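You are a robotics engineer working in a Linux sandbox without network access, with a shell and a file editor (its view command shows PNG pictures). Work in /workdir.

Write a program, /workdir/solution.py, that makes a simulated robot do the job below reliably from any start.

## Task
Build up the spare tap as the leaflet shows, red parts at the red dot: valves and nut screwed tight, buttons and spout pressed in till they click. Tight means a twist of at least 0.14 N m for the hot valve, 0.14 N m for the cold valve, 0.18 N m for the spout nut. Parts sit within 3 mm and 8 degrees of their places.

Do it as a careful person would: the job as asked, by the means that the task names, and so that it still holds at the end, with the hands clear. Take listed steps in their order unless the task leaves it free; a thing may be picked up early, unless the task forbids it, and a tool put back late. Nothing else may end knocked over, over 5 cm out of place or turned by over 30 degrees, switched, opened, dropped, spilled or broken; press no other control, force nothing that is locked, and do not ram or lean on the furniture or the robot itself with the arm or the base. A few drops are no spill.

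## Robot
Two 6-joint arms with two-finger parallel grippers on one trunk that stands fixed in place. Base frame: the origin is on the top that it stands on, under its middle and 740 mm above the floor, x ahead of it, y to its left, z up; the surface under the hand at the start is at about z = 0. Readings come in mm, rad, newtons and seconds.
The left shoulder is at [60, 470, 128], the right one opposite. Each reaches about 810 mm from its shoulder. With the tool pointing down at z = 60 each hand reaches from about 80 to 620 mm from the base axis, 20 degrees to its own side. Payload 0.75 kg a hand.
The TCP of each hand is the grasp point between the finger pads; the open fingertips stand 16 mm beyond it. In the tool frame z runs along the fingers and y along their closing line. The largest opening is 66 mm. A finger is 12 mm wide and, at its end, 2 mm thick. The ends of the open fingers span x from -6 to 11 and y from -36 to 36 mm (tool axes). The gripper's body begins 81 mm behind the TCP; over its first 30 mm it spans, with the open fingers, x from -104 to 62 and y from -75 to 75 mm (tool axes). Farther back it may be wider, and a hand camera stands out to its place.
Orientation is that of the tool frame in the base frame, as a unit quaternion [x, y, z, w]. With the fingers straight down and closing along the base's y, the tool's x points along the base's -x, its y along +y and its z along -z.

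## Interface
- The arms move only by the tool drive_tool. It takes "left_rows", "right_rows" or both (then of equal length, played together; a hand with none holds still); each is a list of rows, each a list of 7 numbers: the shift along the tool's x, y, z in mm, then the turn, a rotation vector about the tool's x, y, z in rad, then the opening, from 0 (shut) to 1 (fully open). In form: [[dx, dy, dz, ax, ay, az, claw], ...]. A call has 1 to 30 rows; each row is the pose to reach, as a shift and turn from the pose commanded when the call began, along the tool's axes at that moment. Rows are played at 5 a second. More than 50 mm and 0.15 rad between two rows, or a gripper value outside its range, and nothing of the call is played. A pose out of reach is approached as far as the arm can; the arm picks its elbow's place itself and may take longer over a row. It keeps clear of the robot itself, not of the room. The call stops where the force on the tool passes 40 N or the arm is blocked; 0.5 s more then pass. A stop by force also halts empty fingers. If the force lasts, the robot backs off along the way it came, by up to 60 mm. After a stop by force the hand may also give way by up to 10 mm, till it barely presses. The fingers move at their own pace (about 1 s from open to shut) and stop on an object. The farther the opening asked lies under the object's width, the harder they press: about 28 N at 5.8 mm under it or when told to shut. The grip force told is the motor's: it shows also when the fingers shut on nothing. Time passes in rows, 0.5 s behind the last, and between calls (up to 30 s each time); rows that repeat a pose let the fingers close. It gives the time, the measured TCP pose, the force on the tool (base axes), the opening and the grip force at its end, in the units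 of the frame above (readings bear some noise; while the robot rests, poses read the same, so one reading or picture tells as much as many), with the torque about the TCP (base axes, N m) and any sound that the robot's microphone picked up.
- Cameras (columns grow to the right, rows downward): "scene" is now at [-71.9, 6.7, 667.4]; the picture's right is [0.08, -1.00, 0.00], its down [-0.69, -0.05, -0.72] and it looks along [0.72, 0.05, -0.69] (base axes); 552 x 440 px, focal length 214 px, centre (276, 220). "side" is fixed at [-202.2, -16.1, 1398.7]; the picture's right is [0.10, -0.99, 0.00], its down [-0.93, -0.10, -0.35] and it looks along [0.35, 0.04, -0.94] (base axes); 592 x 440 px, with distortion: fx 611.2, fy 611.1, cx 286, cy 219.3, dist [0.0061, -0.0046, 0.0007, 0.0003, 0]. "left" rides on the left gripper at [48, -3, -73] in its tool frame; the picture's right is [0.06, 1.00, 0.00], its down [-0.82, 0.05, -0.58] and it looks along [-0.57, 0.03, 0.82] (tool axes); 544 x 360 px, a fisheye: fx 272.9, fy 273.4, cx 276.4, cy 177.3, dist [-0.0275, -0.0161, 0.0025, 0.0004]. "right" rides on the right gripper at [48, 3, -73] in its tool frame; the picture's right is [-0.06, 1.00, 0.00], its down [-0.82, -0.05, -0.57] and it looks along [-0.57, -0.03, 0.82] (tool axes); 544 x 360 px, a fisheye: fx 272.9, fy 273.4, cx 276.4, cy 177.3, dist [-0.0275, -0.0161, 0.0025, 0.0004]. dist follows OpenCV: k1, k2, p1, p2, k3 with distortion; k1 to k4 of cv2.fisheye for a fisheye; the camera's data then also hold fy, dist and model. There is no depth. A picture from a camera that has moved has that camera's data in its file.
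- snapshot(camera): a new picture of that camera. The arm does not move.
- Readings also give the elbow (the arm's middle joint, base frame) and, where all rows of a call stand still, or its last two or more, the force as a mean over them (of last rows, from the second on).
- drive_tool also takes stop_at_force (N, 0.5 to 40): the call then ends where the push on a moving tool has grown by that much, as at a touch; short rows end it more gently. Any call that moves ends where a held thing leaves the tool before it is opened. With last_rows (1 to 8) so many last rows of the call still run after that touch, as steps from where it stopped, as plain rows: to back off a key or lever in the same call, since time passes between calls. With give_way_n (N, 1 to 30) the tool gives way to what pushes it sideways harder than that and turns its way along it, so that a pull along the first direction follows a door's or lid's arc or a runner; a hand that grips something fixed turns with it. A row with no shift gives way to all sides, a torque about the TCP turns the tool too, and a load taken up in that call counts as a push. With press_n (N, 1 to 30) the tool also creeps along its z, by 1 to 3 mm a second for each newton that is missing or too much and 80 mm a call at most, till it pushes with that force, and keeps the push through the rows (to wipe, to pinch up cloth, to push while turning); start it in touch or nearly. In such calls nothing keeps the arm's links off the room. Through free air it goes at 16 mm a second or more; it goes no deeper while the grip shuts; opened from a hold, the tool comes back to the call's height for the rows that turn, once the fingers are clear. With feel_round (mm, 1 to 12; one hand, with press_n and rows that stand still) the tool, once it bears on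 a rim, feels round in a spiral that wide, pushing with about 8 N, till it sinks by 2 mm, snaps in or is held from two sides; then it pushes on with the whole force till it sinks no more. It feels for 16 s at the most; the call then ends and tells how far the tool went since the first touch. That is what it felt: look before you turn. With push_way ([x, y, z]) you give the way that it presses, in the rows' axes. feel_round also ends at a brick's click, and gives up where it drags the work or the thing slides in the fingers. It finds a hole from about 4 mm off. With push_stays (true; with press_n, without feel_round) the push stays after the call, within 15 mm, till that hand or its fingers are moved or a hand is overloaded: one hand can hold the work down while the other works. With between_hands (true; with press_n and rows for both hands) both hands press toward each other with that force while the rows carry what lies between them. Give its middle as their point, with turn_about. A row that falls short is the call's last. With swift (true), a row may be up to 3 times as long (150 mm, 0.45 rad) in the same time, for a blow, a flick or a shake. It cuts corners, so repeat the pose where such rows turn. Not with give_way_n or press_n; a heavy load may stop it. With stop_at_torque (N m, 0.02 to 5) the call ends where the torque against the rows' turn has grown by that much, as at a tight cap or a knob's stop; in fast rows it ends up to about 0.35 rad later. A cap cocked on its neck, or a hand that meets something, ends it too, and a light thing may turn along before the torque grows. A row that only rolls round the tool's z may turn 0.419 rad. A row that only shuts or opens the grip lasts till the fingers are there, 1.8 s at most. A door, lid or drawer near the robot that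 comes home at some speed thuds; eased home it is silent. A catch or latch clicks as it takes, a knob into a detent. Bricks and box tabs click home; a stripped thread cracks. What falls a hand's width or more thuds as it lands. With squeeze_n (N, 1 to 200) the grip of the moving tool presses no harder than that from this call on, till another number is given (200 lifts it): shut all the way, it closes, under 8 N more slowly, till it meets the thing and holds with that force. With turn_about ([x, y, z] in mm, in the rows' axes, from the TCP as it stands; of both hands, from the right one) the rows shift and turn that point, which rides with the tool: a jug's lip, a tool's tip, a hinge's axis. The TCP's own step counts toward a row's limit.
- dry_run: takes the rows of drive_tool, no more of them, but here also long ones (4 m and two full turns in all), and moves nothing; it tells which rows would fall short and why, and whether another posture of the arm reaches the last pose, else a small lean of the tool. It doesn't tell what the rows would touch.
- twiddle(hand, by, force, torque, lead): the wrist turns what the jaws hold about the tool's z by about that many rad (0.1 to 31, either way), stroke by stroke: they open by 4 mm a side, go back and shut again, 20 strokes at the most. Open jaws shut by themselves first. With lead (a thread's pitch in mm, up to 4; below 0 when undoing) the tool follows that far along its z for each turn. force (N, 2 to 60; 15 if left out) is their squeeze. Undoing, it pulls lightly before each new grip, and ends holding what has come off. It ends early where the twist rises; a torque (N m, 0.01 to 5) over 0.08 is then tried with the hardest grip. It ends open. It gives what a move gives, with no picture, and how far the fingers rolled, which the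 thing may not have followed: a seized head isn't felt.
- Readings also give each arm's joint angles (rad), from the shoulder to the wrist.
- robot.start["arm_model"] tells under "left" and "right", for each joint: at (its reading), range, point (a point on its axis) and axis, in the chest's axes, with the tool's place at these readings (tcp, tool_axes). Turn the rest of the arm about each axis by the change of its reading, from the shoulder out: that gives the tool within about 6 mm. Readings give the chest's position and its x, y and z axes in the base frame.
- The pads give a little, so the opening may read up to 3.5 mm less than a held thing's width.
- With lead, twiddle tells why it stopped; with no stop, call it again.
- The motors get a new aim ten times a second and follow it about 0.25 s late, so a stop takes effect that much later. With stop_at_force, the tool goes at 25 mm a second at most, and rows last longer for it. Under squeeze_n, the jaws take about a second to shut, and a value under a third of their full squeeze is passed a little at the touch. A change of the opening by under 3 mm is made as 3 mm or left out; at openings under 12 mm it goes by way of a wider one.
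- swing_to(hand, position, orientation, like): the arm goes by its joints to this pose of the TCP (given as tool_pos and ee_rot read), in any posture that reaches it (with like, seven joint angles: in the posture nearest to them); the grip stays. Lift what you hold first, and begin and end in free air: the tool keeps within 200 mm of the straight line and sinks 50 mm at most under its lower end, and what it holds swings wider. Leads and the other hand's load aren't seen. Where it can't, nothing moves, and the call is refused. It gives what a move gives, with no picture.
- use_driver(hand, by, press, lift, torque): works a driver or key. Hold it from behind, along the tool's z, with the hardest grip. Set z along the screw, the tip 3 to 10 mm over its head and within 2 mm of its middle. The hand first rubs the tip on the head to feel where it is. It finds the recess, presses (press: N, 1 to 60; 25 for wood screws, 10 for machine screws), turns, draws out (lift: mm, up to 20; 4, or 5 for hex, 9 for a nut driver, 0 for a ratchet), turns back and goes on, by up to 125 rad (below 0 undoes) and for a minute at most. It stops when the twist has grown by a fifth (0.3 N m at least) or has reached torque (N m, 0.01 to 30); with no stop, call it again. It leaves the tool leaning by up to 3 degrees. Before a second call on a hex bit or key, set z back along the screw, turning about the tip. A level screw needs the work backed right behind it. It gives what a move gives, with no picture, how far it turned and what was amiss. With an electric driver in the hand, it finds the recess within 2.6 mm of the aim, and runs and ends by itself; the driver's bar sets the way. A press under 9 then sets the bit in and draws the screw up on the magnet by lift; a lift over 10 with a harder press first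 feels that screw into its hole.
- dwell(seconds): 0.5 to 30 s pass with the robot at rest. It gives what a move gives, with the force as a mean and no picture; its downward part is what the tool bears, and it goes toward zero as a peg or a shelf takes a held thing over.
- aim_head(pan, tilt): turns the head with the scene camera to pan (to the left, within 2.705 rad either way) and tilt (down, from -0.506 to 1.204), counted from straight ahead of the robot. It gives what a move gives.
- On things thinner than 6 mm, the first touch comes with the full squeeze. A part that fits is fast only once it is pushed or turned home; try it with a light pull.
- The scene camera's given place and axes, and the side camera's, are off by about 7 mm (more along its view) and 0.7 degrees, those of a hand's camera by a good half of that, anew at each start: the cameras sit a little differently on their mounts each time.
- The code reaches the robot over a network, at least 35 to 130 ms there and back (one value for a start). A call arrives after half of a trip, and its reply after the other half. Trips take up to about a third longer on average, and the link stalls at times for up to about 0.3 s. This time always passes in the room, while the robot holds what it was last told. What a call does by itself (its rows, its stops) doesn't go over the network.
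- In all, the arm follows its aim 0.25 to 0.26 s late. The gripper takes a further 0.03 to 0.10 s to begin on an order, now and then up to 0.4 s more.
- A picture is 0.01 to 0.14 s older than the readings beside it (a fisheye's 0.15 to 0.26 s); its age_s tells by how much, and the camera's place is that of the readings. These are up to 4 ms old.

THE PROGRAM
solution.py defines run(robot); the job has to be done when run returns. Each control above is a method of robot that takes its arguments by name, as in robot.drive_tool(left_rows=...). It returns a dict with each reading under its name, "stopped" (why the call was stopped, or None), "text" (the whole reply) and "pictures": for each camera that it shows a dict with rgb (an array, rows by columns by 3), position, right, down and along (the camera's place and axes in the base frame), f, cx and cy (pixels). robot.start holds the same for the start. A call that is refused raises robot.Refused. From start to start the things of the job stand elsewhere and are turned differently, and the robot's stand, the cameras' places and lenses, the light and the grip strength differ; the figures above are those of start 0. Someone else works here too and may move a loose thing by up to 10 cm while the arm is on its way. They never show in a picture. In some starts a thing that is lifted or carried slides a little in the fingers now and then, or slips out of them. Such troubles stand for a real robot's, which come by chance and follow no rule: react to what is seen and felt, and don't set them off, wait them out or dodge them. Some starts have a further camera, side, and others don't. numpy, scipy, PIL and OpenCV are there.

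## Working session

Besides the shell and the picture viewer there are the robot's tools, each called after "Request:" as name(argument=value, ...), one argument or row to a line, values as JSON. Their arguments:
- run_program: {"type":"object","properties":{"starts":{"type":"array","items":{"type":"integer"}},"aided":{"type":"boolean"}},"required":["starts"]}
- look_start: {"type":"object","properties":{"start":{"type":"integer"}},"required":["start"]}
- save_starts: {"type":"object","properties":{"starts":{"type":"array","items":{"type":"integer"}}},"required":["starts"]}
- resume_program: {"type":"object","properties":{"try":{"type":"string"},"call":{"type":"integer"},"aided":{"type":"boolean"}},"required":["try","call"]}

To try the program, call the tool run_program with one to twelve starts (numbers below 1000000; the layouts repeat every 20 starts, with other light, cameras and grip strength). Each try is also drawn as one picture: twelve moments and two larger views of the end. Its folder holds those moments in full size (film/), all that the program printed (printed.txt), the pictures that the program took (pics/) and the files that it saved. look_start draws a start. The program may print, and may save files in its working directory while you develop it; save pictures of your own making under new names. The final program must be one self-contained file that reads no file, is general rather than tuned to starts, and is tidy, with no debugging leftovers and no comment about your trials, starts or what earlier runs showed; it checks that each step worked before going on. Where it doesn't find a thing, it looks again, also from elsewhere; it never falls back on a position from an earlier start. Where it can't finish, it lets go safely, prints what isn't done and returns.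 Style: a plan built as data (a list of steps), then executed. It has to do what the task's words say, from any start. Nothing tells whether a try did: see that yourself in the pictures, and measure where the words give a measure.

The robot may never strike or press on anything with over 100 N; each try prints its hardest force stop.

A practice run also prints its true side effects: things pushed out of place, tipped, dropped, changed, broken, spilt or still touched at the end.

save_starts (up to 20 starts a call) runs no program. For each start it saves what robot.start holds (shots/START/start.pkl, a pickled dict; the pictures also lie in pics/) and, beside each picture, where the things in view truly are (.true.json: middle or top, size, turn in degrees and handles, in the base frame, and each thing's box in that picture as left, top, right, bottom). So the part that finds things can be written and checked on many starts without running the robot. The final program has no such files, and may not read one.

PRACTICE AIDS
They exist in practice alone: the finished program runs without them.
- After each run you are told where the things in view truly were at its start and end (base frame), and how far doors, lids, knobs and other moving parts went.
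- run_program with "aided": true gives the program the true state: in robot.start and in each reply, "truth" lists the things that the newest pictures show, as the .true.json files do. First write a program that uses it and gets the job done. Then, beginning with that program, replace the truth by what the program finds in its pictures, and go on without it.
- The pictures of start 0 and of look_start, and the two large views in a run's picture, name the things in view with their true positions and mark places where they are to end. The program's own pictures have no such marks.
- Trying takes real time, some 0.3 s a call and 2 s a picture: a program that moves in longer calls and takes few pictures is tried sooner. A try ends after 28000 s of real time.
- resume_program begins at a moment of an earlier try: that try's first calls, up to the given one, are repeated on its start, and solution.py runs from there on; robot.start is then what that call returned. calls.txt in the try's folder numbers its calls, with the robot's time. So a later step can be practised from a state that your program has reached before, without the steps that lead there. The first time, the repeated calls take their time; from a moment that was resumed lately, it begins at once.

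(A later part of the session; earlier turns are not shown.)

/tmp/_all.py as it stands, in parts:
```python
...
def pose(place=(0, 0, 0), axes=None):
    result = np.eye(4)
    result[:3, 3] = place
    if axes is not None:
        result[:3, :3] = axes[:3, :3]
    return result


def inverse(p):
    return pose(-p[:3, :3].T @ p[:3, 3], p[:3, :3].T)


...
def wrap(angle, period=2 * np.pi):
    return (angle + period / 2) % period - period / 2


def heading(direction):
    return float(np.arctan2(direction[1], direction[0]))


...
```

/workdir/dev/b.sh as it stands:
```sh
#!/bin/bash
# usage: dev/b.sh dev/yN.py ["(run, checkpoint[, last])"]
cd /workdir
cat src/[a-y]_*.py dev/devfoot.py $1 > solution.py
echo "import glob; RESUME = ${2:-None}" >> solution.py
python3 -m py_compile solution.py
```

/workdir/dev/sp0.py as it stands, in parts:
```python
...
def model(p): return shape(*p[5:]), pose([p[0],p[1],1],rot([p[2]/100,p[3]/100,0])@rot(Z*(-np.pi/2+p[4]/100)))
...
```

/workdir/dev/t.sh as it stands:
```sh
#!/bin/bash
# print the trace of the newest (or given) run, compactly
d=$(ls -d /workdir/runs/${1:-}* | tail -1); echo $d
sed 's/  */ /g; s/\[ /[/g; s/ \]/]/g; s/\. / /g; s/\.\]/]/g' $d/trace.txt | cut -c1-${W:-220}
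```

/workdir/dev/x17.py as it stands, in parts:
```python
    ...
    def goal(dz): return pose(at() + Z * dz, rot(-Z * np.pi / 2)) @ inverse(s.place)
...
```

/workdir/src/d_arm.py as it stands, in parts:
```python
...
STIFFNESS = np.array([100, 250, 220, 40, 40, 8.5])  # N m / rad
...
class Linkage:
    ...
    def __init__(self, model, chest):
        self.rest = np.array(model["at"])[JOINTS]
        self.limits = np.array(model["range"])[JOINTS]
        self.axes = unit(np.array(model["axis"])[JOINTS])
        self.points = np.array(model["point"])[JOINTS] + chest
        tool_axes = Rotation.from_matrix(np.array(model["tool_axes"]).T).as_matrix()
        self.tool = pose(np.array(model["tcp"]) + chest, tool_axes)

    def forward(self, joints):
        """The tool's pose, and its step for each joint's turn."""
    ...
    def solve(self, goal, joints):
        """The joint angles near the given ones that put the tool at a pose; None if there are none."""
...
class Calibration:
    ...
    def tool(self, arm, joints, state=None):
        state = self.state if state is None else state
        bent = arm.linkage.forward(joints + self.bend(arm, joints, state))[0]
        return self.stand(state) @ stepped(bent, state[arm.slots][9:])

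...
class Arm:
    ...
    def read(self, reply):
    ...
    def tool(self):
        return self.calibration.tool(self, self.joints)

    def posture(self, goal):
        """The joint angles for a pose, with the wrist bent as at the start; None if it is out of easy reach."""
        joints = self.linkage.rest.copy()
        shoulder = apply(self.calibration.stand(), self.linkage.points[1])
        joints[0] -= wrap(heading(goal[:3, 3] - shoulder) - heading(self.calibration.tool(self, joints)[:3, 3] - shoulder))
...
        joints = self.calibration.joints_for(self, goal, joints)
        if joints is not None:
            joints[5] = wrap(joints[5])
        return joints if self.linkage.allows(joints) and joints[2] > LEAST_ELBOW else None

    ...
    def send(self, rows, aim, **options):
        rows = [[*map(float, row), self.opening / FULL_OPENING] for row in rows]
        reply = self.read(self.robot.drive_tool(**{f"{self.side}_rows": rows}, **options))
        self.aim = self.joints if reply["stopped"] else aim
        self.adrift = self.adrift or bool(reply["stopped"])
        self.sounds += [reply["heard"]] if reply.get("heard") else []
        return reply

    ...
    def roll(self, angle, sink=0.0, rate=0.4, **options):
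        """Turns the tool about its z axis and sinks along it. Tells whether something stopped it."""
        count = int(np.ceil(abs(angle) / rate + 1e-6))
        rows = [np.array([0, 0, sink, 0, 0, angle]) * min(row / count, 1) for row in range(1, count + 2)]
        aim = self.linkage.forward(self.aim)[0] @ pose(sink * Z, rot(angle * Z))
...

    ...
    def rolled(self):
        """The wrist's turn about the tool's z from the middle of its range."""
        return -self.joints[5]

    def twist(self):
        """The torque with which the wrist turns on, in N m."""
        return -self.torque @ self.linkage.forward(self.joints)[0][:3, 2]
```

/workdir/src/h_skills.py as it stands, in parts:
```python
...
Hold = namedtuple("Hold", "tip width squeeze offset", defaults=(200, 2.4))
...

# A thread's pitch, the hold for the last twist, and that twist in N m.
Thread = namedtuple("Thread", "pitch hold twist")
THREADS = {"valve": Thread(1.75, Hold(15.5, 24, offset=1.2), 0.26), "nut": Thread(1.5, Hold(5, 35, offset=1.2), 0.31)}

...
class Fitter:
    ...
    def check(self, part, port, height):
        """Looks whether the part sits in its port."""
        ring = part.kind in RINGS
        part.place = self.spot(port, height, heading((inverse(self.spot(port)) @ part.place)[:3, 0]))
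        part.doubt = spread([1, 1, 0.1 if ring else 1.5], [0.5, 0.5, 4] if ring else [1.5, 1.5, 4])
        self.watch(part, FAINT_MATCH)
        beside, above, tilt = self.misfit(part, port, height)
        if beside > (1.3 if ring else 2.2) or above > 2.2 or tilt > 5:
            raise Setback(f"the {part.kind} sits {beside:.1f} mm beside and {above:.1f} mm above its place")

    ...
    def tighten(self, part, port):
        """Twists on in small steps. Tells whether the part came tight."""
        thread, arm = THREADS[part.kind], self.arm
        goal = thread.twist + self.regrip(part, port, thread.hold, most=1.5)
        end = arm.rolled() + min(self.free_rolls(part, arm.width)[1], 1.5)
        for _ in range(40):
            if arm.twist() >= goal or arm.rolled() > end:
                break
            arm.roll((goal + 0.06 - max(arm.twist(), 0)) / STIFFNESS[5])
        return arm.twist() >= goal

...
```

```bash
cd /workdir; dev/t.sh 042 | sed -n '/peck/,$p' | cut -c1-165 | head -120
```

```text
 peck c109 step[0.6 0.8 -10.2] -> [11.8 73.5 70.5] F[0.3 -0.7 0.5]
 peck c110 step[-0.9 0.8 -1.2] -> [11.3 74.3 67.6] F[1.1 -0.9 0]
 peck c111 step[-1.1 0.4 -13.5] -> [10.5 75.5 56.6] F[-0.2 0.4 0.7]
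 L42 l c112 m0.28 corr[-0.4 -0.1 0.1] F[-0.2 0.4 0.7] cpu0.2 | valve m0.19/113 at[10.7 74.7 56.6] tilt[-0.6 1.4] yaw15 hand[-0.9 -0 43.8] true[10 75 56.4] -77.0 2
 roll 3.000 q-2.751 twist 0.05 w19.7 F[-1.5 3.6 0.8]
 roll -5.600 q2.848 twist -0.03 w32.0 F[0.9 -1.1 0.5]
 L43 l c116 m0.24 corr[-0.3 0.5 0.5] F[0.9 -1.1 0.5] cpu0.2 | valve m0.24/159 at[10.1 74.8 55.5] tilt[-0.1 -0.2] yaw-160 true[10 75 53.4] 111.0 0
 trim True c122 miss[-0.2 -0.6 -0.4]
 jaws 0 -> 19.7 grip 28.1
 roll 5.700 q-2.843 twist 0.03 w19.7 F[2.2 -1.5 -0.2]
 roll -5.600 q2.753 twist 0.01 w31.6 F[0.7 -1 0.5]
 L44 l c127 m0.25 corr[-0.2 0.1 0.2] F[0.7 -1 0.5] cpu0.2 | valve m0.23/154 at[10.1 75 53.7] tilt[0.1 -0.1] yaw-125 true[10 75 52.4] 145.0 0
 trim True c127 miss[0.2 -0.3 -0.8]
 jaws 0 -> 19.4 grip 27.8
 roll 5.600 q-2.831 twist 0.05 w19.4 F[0 -1.1 2.2]
 roll -5.600 q2.767 twist -0.01 w31.3 F[-0.5 1.7 -0.6]
 L45 l c132 m0.25 corr[-0.1 0.2 0.1] F[-0.5 1.7 -0.6] cpu0.2 | valve m0.21/151 at[10.2 75.1 51.8] tilt[0.1 -0.1] yaw-85 true[10 75 50.4] -175.0 0
 trim True c133 miss[-0.4 0.2 -0.5]
 jaws 0 -> 19.7 grip 28.4
 roll 5.600 q-2.821 twist 0.02 w19.7 F[0.4 -1.6 3.5]
 roll -5.600 q2.770 twist 0.00 w32.0 F[0.1 -0.8 0.9]
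 L46 l c138 m0.25 corr[-0.2 0.2 0.2] F[0.1 -0.8 0.9] cpu0.2 | valve m0.23/152 at[10.1 75.4 50.1] tilt[0 -0.1] yaw-46 true[10 75 48.4] -135.0 0
 trim True c139 miss[0.2 0.3 -0.7]
 jaws 0 -> 19.7 grip 27.7
 [141 drive_tool] stopped in row 24 (left hand): the torque grew by the amount asked; the commanded pose is now the measured one
 roll 5.600 q-2.562 twist -0.13 w19.4 F[-0.9 -0.4 -0.4]
 roll -1.500 q-1.037 twist -0.02 w36.4 F[-0.5 1.6 -0.8]
 L47 l c144 m0.21 corr[0.6 0.1 0.1] F[-0.5 1.6 -0.8] cpu0.3 | valve m0.18/150 at[10.1 75.4 48.8] tilt[0.1 -0] yaw16 true[10 76 47.4] -72.0 0
 L48 l c146 m0.21 corr[0.1 -0.1 0.1] F[1.2 0.4 -0.6] cpu0.2 | valve m0.21/175 at[10 75.4 48.6] tilt[0.1 -0] yaw17 true[10 76 47.4] -72.0 0
 trim True c148 miss[0.5 -0 1]
 jaws 0 -> 25.8 grip 27.7
 roll 0.036 q-1.020 twist 0.18 w25.8 F[-1 1.5 5.2]
 roll 0.019 q-1.039 twist 0.17 w25.8 F[-1.7 2.5 6.1]
 roll 0.020 q-1.053 twist 0.20 w25.8 F[-1.3 2.7 4.6]
 roll 0.017 q-1.076 twist 0.24 w25.8 F[-2.2 1.5 4.2]
 roll 0.012 q-1.087 twist 0.23 w25.8 F[-1.2 -0.1 4.2]
 roll 0.013 q-1.096 twist 0.23 w25.8 F[-0.2 1.4 3.2]
 roll 0.013 q-1.107 twist 0.24 w25.8 F[-0.5 -0.3 1.7]
 roll 0.012 q-1.125 twist 0.24 w25.8 F[-1.1 0.9 2.4]
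 roll 0.012 q-1.133 twist 0.27 w25.8 F[0.7 0.9 3]
 roll 0.009 q-1.142 twist 0.25 w25.8 F[0.2 -0.1 2.4]
 roll 0.011 q-1.149 twist 0.27 w25.8 F[0.2 0.5 2.6]
 roll 0.008 q-1.161 twist 0.27 w25.8 F[-0.7 0 3.4]
 roll 0.008 q-1.165 twist 0.27 w25.8 F[-1.1 1.4 3]
 roll 0.008 q-1.172 twist 0.25 w25.8 F[0.7 0 3.1]
 roll 0.011 q-1.187 twist 0.26 w25.8 F[-0.3 0.4 2.4]
 roll 0.010 q-1.194 twist 0.29 w25.8 F[-0.9 -0.5 3.3]
 L49 l c168 m0.20 corr[-0.2 -0 0.1] F[0 0.9 -0.8] cpu0.2 | valve m0.09/87 at[10.5 75.4 48.5] tilt[-0.8 0.1] yaw16 true[10 75 47.4] -82.0 0
checkpoint 5 after call 168
STEP 5 cold valve screwed tight
 travel l c170 to[-115.5 360.9 204.1] yaw-40 miss[1.8 -0 0.5] elbow2.09
 travel r c171 to[-13.8 -174.1 99.8] yaw45 miss[0.7 0.6 1] elbow1.85
 L50 r c172 m0.27 corr[-0.5 0.2 -0.1] F[-1.5 -2.2 -0.1] cpu0.3 | valve m0.23/84 at[-14.8 -175.1 1] tilt[0 -0] yaw0 true[-15 -175 1.4] -90.0 0
 L51 r c174 m0.29 corr[0 0.2 0.1] F[-0.3 1.4 1.1] cpu0.2 | valve m0.29/141 at[-14.9 -175.2 1.1] tilt[0.1 -0] yaw-0 true[-15 -175 1.4] -90.0 0
 trim True c175 miss[0.7 0.6 0.2]
 jaws 0 -> 19.4 grip 27.9
 L52 r c178 m0.26 corr[-0.5 0.2 -0.1] F[0.4 1 -3.1] cpu0.3 | valve m0.27/107 at[-15.5 -175.8 31.1] tilt[0.2 0.2] yaw-0 hand[0.5 -0.1 44.5] true[-15 -176 30.4] -90.0 
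 travel r c179 to[10.1 -74 129.6] yaw60 miss[0.4 -0.9 0] elbow1.33
 L53 r c180 m0.28 corr[0.2 -0.1 0.4] F[-1.5 -2.9 -1.5] cpu0.4 | valve m0.26/107 at[9.3 -74 85.9] tilt[0.2 -0] yaw15 hand[0.5 -0 44.2] true[9 -74 85.4] -75.0 0
 L54 r c182 m0.29 corr[-0.3 0.1 -0] F[-0.1 0.2 0.2] cpu0.2 | valve m0.27/107 at[9.8 -73.1 80.7] tilt[0.1 -0.4] yaw15 hand[0.6 -0 44.1] true[10 -73 80.4] -75.0 0
 peck c183 step[-0.1 -1.8 -15.1] -> [9.1 -75 66.4] F[0.1 0.4 0.6]
 peck c184 step[0.5 0.2 -12.3] -> [9.3 -75.3 55.1] F[-0.7 0.4 5.3]
 L55 r c185 m0.29 corr[-0 0.5 0] F[-0.7 0.4 5.3] cpu0.3 | valve m0.23/107 at[9.5 -74.7 55.2] tilt[-0.2 -0.3] yaw15 hand[0.3 -0.1 44.1] true[10 -75 54.4] -75.0 0
 roll 2.600 q2.433 twist 0.04 w19.4 F[-2.9 -4.8 5.6]
 roll -0.000 q3.040 twist 0.04 w31.3 F[0.6 -0.4 0.6]
 L56 r c190 m0.27 corr[-0.3 -0.1 0.3] F[0.6 -0.4 0.6] cpu0.3 | valve m0.26/149 at[9.7 -74.9 55.3] tilt[0.1 0] yaw167 true[10 -75 53.4] 137.0 0
 trim False c200 miss[1.4 1 2.8]
 jaws 0 -> 19.7 grip 28.1
 roll 5.800 q3.039 twist 0.05 w19.7 F[1.4 1.8 -0.2]
 roll -0.000 q3.039 twist 0.02 w31.6 F[0.8 -0.2 -0.5]
 L57 r c206 m0.27 corr[0.2 -0.1 0] F[0.8 -0.2 -0.5] cpu0.2 | valve m0.26/146 at[9.5 -74.9 55.1] tilt[0.1 -0.1] yaw168 true[10 -75 53.4] 137.0 0
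 trim True c209 miss[-0.3 -0.1 -0.6]
 jaws 0 -> 19.4 grip 27.9
 roll 5.800 q3.039 twist 0.05 w19.4 F[0.6 1.2 0.3]
 roll -0.000 q3.040 twist 0.02 w31.3 F[2.3 3.6 -0.8]
 L58 r c215 m0.28 corr[0.1 0 0.1] F[2.3 3.6 -0.8] cpu0.2 | valve m0.25/142 at[9.5 -75 54.8] tilt[0 0] yaw167 true[10 -75 53.4] 137.0 0
 trim True c215 miss[-0.2 0.5 -0.9]
 jaws 0 -> 19.4 grip 27.9
 roll 5.800 q3.039 twist 0.06 w19.4 F[2.6 2.6 -0.8]
 roll -0.000 q3.041 twist 0.04 w31.3 F[1.7 3.1 -0.7]
 L59 r c221 m0.27 corr[-0 -0.1 -0.2] F[1.7 3.1 -0.7] cpu0.2 | valve m0.24/143 at[9.5 -74.9 54.8] tilt[0.1 -0.1] yaw168 true[10 -75 53.4] 137.0 0
 trim False c231 miss[-0.9 0.5 -0.8]
 jaws 0 -> 19.4 grip 27.9
 roll 5.800 q3.039 twist 0.05 w19.4 F[1.2 1.1 -0.5]
 roll -0.000 q3.039 twist 0.02 w31.3 F[0 -0.4 -1.4]
 L60 r c237 m0.28 corr[0 0.1 0.1] F[0 -0.4 -1.4] cpu0.2 | valve m0.25/142 at[9.6 -75 54.7] tilt[0.1 -0.1] yaw167 true[10 -75 53.4] 137.0 0
 trim True c238 miss[-0.3 -0.1 -0.7]
 jaws 0 -> 19.4 grip 27.5
 roll 5.800 q3.039 twist 0.08 w19.4 F[0.6 2 1.5]
 roll -0.000 q3.041 twist 0.08 w31.3 F[0.6 0.9 -0.5]
 L61 r c244 m0.27 corr[0.1 0.1 0] F[0.6 0.9 -0.5] cpu0.3 | valve m0.24/141 at[9.5 -75.1 54.7] tilt[0.1 -0] yaw167 true[10 -75 53.4] 137.0 0
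 trim False c254 miss[-0.4 0.9 0.8]
 jaws 0 -> 19.4 grip 28.2
 roll 5.800 q3.040 twist 0.08 w19.4 F[2.6 4 1.2]
 roll -0.000 q3.039 twist 0.06 w31.6 F[1.2 1 -0.3]
 L62 r c260 m0.27 corr[0.1 0.1 -0] F[1.2 1 -0.3] cpu0.2 | valve m0.24/147 at[9.6 -75 54.7] tilt[0.1 -0.1] yaw167 true[10 -75 53.4] 137.0 0
 trim False c270 miss[-1 0.4 0.5]
 jaws 0 -> 19.4 grip 28.2
 roll 5.800 q3.040 twist 0.04 w19.4 F[0.9 1.4 -0.3]
 roll -0.000 q3.038 twist 0.02 w31.3 F[1.9 2.6 -0.1]
 L63 r c276 m0.28 corr[-0.1 -0 -0] F[1.9 2.6 -0.1] cpu0.3 | valve m0.25/143 at[9.6 -74.9 54.8] tilt[0.1 -0.1] yaw167 true[10 -75 53.4] 137.0 0
 trim True c276 miss[-0.4 0.1 0.5]
 jaws 0 -> 19.4 grip 28.2
 roll 5.800 q3.040 twist 0.05 w19.4 F[1.5 1.5 -0.1]
 roll -0.000 q3.040 twist 0.02 w31.6 F[2.2 3.5 -0.1]
 L64 r c282 m0.27 corr[0 0 -0] F[2.2 3.5 -0.1] cpu0.2 | valve m0.24/142 at[9.6 -75 54.6] tilt[0.1 -0.1] yaw167 true[10 -75 53.4] 137.0 0
 trim False c292 miss[-1.8 -1.5 1.6]
 jaws 0 -> 19.4 grip 28.2
 roll 5.800 q3.040 twist 0.06 w19.4 F[-0.2 -0.6 -0.8]
 roll -0.000 q3.038 twist 0.04 w31.6 F[1.3 -0.2 0]
 L65 r c298 m0.28 corr[0.1 -0.1 0.3] F[1.3 -0.2 0] cpu0.2 | valve m0.25/144 at[9.6 -74.9 54.8] tilt[0.1 -0.1] yaw167 true[10 -75 53.4] 137.0 0
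 trim False c308 miss[-1.1 0.8 -0.9]
 jaws 0 -> 19.4 grip 27.8
 roll 5.800 q3.038 twist 0.07 w19.4 F[1 0.9 2.7]
 roll -0.000 q3.039 twist 0.03 w31.3 F[1 1.7 1.3]
 L66 r c314 m0.28 corr[0.1 0.2 0.1] F[1 1.7 1.3] cpu0.3 | valve m0.25/143 at[9.6 -74.9 54.9] tilt[0.1 -0.1] yaw167 true[10 -75 53.4] 137.0 0
 trim False c324 miss[-1.2 -0.5 -1.9]
 jaws 0 -> 19.4 grip 27.7
 roll 5.800 q3.040 twist 0.03 w19.4 F[-0.6 -0.6 0.3]
 roll -0.000 q3.040 twist 0.07 w31.3 F[-0.3 -0.4 -0.1]
```

```bash
cd /workdir; python3 - <<'E'
s=open('src/d_arm.py').read()
s=s.replace('''        self.tool = pose(np.array(model["tcp"]) + chest, tool_axes)
''','''        self.tool = pose(np.array(model["tcp"]) + chest, tool_axes)
        self.waist_way, self.roll_way = np.sign(self.axes[0] @ Z), np.sign(self.axes[5] @ tool_axes[:, 2])
''')
s=s.replace('''        joints[0] -= wrap(heading(goal[:3, 3] - shoulder) - heading(self.calibration.tool(self, joints)[:3, 3] - shoulder))
        joints[5] -= heading((inverse(self.calibration.tool(self, joints)) @ goal)[:3, 1]) - np.pi / 2
''','''        ahead = self.calibration.tool(self, joints)[:3, 3] - shoulder
        joints[0] += self.linkage.waist_way * wrap(heading(goal[:3, 3] - shoulder) - heading(ahead))
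        across = (inverse(self.calibration.tool(self, joints)) @ goal)[:3, 1]
        joints[5] += self.linkage.roll_way * (heading(across) - np.pi / 2)
''')
s=s.replace("""        return self.send(rows, self.linkage.solve(aim, self.aim - angle * np.eye(6)[5]), **options)["stopped"]""","""        aim = self.linkage.solve(aim, self.aim + self.linkage.roll_way * angle * np.eye(6)[5])
        return self.send(rows, aim, **options)["stopped"]""")
s=s.replace("return -self.joints[5]","return self.linkage.roll_way * self.joints[5]")
open('src/d_arm.py','w').write(s)
s=open('src/h_skills.py').read()
s=s.replace('''# A thread's pitch, the hold for the last twist, and that twist in N m.
Thread = namedtuple("Thread", "pitch hold twist")
THREADS = {"valve": Thread(1.75, Hold(15.5, 24, offset=1.2), 0.26), "nut": Thread(1.5, Hold(5, 35, offset=1.2), 0.31)}''','''# A thread's pitch, the hold for the last twist, that twist in N m, and the most that it grows by in a rad.
Thread = namedtuple("Thread", "pitch hold twist stiffness")
THREADS = {"valve": Thread(1.75, Hold(15.5, 24, offset=1.2), 0.23, 2),
           "nut": Thread(1.5, Hold(5, 35, offset=1.2), 0.3, 7)}''')
s=s.replace("max(arm.twist(), 0)) / STIFFNESS[5])","max(arm.twist(), 0)) / thread.stiffness)")
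s=s.replace("[0.5, 0.5, 4] if ring else [1.5, 1.5, 4])","[0.5, 0.5, 1] if ring else [1.5, 1.5, 12])")
open('src/h_skills.py','w').write(s)
E
grep -n "checkpoint 5 " runs/042*/trace.txt; dev/b.sh dev/y1.py "(42, 5)"
```

```text
60:checkpoint 5 after call 168
```

Request:
resume_program(
  try="runs/042_start0",
  call=168,
  aided=true,
)

```text
start 0: the program ran to its end; ended at 454 s after 139 calls; force stops 0; side effects: none; picture: runs/043_start0/film.png
truly, at the start (base frame, mm): valve jumper middle [223.0, 140.0, 42.0], turned -90.0 degrees; fibre washer middle [223.0, 80.0, 35.0], turned -90.0 degrees; valve shroud middle [368.0, 145.0, 41.0], turned -90.0 degrees; cross head middle [338.0, 240.0, 33.0], turned -110.0 degrees; valve jumper middle [223.0, -180.0, 42.0], turned -90.0 degrees; fibre washer middle [223.0, -120.0, 35.0], turned -90.0 degrees; valve shroud middle [368.0, -185.0, 41.0], turned -90.0 degrees; cross head middle [338.0, -280.0, 33.0], turned -70.0 degrees; spout seal middle [223.0, 15.0, 36.0], turned -90.0 degrees; hot valve middle [298.0, 155.0, 60.0], turned -90.0 degrees; index button middle [253.0, 225.0, 30.0], turned -90.0 degrees; cold valve middle [298.0, -195.0, 60.0], turned -90.0 degrees; index button middle [253.0, -265.0, 30.0], turned -90.0 degrees; spout nut middle [223.0, -55.0, 33.0], turned -90.0 degrees; swan neck spout middle [425.0, -205.0, 117.0], turned 180.0 degrees; mixer body middle [350.0, -20.0, 56.0], turned -90.0 degrees
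truly, at the end (base frame, mm): fibre washer middle [323.0, 56.0, 81.0], turned -82.0 degrees; valve shroud middle [368.0, 145.0, 41.0], turned -90.0 degrees; cross head middle [338.0, 240.0, 33.0], turned -110.0 degrees; valve jumper middle [323.0, -94.0, 78.0], turned -90.0 degrees; fibre washer middle [323.0, -95.0, 81.0], turned -90.0 degrees; valve shroud middle [368.0, -185.0, 41.0], turned -90.0 degrees; cross head middle [338.0, -280.0, 33.0], turned -70.0 degrees; spout seal middle [325.0, -21.0, 89.0], turned 149.0 degrees; hot valve middle [324.0, 55.0, 106.0], turned -83.0 degrees; index button middle [253.0, 225.0, 30.0], turned -90.0 degrees; cold valve middle [323.0, -95.0, 106.0], turned -72.0 degrees; index button middle [253.0, -265.0, 30.0], turned -90.0 degrees; spout nut middle [223.0, -55.0, 33.0], turned -90.0 degrees; swan neck spout middle [424.0, -205.0, 117.0], turned -179.0 degrees; mixer body middle [350.0, -20.0, 56.0], turned -90.0 degrees; mixer board middle [313.0, -20.0, 30.0], turned -90.0 degrees
step 6 call 268 setback the seal doesn't go in
step 6 call 290 setback the seal doesn't go in
step 6 call 298 setback the right arm stopped: stopped in row 4 (right hand): the held thing left the tool; the commanded pose is now the measured one
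step 6 call 304 setback the seal isn't where it was
wall 670 cpu 15
```

```bash
cd /workdir && dev/t.sh 043 | sed -n '/STEP 6/,$p' | cut -c1-190 | head -150
```

```text
STEP 6 seal onto the middle port
 travel r c232 to[-89.4 37.4 55.4] yaw75 miss[2.2 1.7 9.5] elbow1.19
 L63 r c233 m0.29 corr[0.7 -0.3 -0.1] F[1.2 0.6 1.2] cpu0.2 | seal m0.32/86 at[-90.3 34.8 9.9] tilt[0 -0] yaw-0 true[-90 35 10.2] -90.0 0
 L64 r c235 m0.30 corr[0.1 0.1 -0] F[0.5 0.2 1] cpu0.2 | seal m0.28/108 at[-90.3 34.8 9.9] tilt[0 -0.1] yaw-0 true[-90 35 10.2] -90.0 0
 trim False c245 miss[0.4 0.2 -0]
 jaws 0 -> 23.8 grip 3.0
 L65 r c248 m0.29 corr[0 -0.1 -0.1] F[0.4 0 -2.2] cpu0.2 | seal m0.31/87 at[-91.7 30.8 27.1] tilt[0.3 0.7] yaw-0 hand[1.7 -0 15.2] true[-92 31 27.2] -90.0 4
 travel r c249 to[11.1 1.3 93.5] yaw60 miss[-0.5 1.9 8.7] elbow1.01
 L66 r c250 m0.28 corr[0.1 0.3 0.5] F[-0.2 -0.4 0.6] cpu0.3 | seal m0.18/90 at[9.2 -4.3 72.8] tilt[-3.3 -5.4] yaw-16 hand[4.2 0.1 12.7] true[10 -2 69.2] -106.0 4
 L67 r c252 m0.28 corr[0.1 0.5 0.4] F[-3.5 -6.7 2.8] cpu0.3 | seal m0.14/91 at[9.3 -2.1 68.4] tilt[0.1 0] yaw-15 hand[4.1 0.2 12.5] true[11 0 65.2] -105.0 11
 peck c253 step[0.7 1.7 -4.1] -> [10.4 1.9 68.3] F[0.5 0 12.8]
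 peck c254 step[-0.2 -1.4 -0] -> [10.2 0.7 68.4] F[0.6 1 13.6]
 peck c255 step[-0.1 -0.6 -0] -> [10.1 0.7 68.4] F[-0.1 0.8 12.7]
 L68 r c256 m0.28 corr[-0.1 -0.4 -0.1] F[-0.1 0.8 12.7] cpu0.3 | seal m0.12/91 at[10.5 0.7 68.1] tilt[0.9 0.2] yaw-15 hand[3.5 0.1 12.6] true[12 2 65.2] -105.0 7
 peck c257 step[-0.1 -0.6 -0] -> [10.4 0.3 67.9] F[-1 -1.8 13.1]
 peck c258 step[-0 -0.3 -0] -> [10.1 0.2 67.9] F[0.2 0.5 13.2]
 peck c259 step[0.2 -0.2 -0] -> [9.5 -0.9 67.8] F[1.1 1.2 12.2]
 L69 r c260 m0.28 corr[0.2 0.1 0.3] F[1.1 1.2 12.2] cpu0.3 | seal m0.17/90 at[9.8 -0.7 67.8] tilt[1.2 0.9] yaw-15 hand[3.2 0.1 12.8] true[11 0 65.2] -105.0 6
 peck c261 step[0.3 0.2 -0] -> [9.9 -0.3 67.8] F[0.1 1.4 13]
 peck c262 step[0.2 0 -0] -> [10.7 0.6 67.8] F[0.1 0.3 12.1]
 peck c263 step[-0.3 -0.5 -0] -> [10.6 -0.6 67.8] F[1.6 0.4 12.5]
 L70 r c264 m0.28 corr[-0.1 -0 0.1] F[1.6 0.4 12.5] cpu0.3 | seal m0.19/90 at[10.5 -0.3 67.7] tilt[1.8 2.6] yaw-15 hand[3 0.1 13] true[11 1 65.2] -105.0 6
 peck c265 step[-0.1 0.1 -0] -> [10.2 -1 67.6] F[0.4 -2.4 12.6]
 peck c266 step[0 0.5 -0] -> [10.8 -0.8 67.5] F[0.3 -1.1 12]
 peck c267 step[-0.3 0.3 -0] -> [10.6 -0.4 67.4] F[2 0.9 13]
 L71 r c268 m0.30 corr[-0.1 -0 0] F[2 0.9 13] cpu0.3 | seal m0.21/88 at[10.5 -0.4 67.2] tilt[1.5 2.2] yaw-15 hand[2.9 0.1 13.2] true[11 1 64.2] -105.0 4
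SETBACK the seal doesn't go in
checkpoint 6_0 after call 268
 travel r c271 to[10.4 3.3 91.2] yaw90 miss[0.4 0.5 11.1] elbow0.96
 L72 r c272 m0.26 corr[0.2 0.1 -0.2] F[3.6 5 2.5] cpu0.4 | seal m0.19/95 at[9.8 -3.8 70.5] tilt[0.7 -6.9] yaw14 hand[5.9 0.1 9.8] true[10 0 64.2] -76.0 2
 L73 r c274 m0.26 corr[0.2 0.3 0.3] F[-4.7 -7.7 5.1] cpu0.3 | seal m0.15/96 at[10.8 -2.2 71.9] tilt[0.4 2] yaw14 hand[6.1 0.3 9.3] true[12 1 65.2] -76.0 9
 peck c275 step[-0.6 2 -7.6] -> [11.4 -0.2 71.3] F[-1.1 -3.5 16.5]
 peck c276 step[-0.7 -0 -0] -> [10.8 0.2 71.5] F[-1 -1.8 16.5]
 peck c277 step[-0.3 -0.3 -0] -> [9.8 0.1 71.6] F[-0.9 -2.7 16.3]
 L74 r c278 m0.26 corr[0 -0.4 -0.1] F[-0.9 -2.7 16.3] cpu0.3 | seal m0.11/97 at[9.9 -0.5 71.3] tilt[-0.1 -0.5] yaw15 hand[6.2 0.2 9.5] true[10 3 65.2] -75.0 6
 peck c279 step[0.2 0.3 -0] -> [9.9 0.1 71.3] F[-0.5 -2.5 16.2]
 peck c280 step[0.2 -0.1 -0] -> [9.3 0.4 71.2] F[-2 -3.5 17.6]
 peck c281 step[0.6 -0.3 -0] -> [9.9 1.6 71.1] F[0.8 0.3 16.4]
 L75 r c282 m0.26 corr[0.1 -0.1 -0.1] F[0.8 0.3 16.4] cpu0.3 | seal m0.15/97 at[9.9 1.5 70.6] tilt[-0.2 -1.8] yaw15 hand[6.3 0.2 9.9] true[10 5 64.2] -75.0 6
 peck c283 step[0.2 -0.9 -0] -> [9.1 -0.6 70.9] F[-1.6 -3.2 17]
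 peck c284 step[0.7 0.3 -0] -> [9.5 -0.1 70.9] F[-2.7 -3.2 16.6]
 peck c285 step[0.4 0 -0] -> [9.8 0.4 71] F[-2.4 -2.4 16.1]
 L76 r c286 m0.26 corr[-0.4 0 0] F[-2.4 -2.4 16.1] cpu0.3 | seal m0.12/97 at[9.3 0.8 70.7] tilt[-0 -0.5] yaw14 hand[5.9 0.3 10.1] true[10 4 65.2] -76.0 8
 peck c287 step[0.6 -0.5 -0] -> [9.3 0.7 70.7] F[-2.2 -2 16.8]
 peck c288 step[0.6 -0.5 -0] -> [9 0.2 70.8] F[-2.3 -3.1 17.1]
 peck c289 step[0.8 -0.2 -0] -> [9.4 0.4 70.8] F[-3 -1.4 17.7]
 L77 r c290 m0.27 corr[0.2 -0 -0] F[-3 -1.4 17.7] cpu0.3 | seal m0.12/96 at[9.6 0.4 70.4] tilt[-0.5 -0.9] yaw15 hand[5.7 0.3 10.5] true[10 4 65.2] -76.0 8
SETBACK the seal doesn't go in
checkpoint 6_1 after call 290
 travel r c293 to[17.8 -2.3 87.4] yaw-15 miss[0.3 -0 7.4] elbow0.96
 L78 r c294 m0.25 corr[0.2 0.2 -0.2] F[3.6 4.1 2.5] cpu0.4 | seal m0.17/102 at[8.8 0.8 72.6] tilt[-5.9 3.1] yaw-90 hand[7.6 0.6 8.9] true[13 -1 65.2] 180.0 9
 L79 r c296 m0.27 corr[-0.1 0.2 0.2] F[-4.3 -3.8 5.5] cpu0.3 | seal m0.14/104 at[8 1 74.2] tilt[-0.2 0] yaw-90 hand[7.2 0.6 8.2] true[11 0 66.2] -180.0 16
 peck c297 step[2.2 -1.1 -9.9] -> [8.9 1.5 74.1] F[-3.3 -4.1 18.4]
 [298 drive_tool] stopped in row 4 (right hand): the held thing left the tool; the commanded pose is now the measured one
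SETBACK the right arm stopped: stopped in row 4 (right hand): the held thing left the tool; the commanded pose is now the measured one
checkpoint 6_2 after call 298
TRUTH [('spout seal', array([12., -1., 65]), 149.0, 7)]
 travel r c303 to[13.2 1.1 106.5] yaw59 miss[1.2 1.9 15.5] elbow1.00
 L80 r c304 m0.26 corr[-0.1 -0.6 0.1] F[2 1.6 -1.2] cpu0.3 | seal m0.10/36 at[11.2 -0.8 61] tilt[0 0] yaw-121 true[12 -1 63.2] 149.0 7
SETBACK the seal isn't where it was
checkpoint 6_3 after call 304
TRUTH [('spout seal', array([12., -1., 65]), 149.0, 7)]
```

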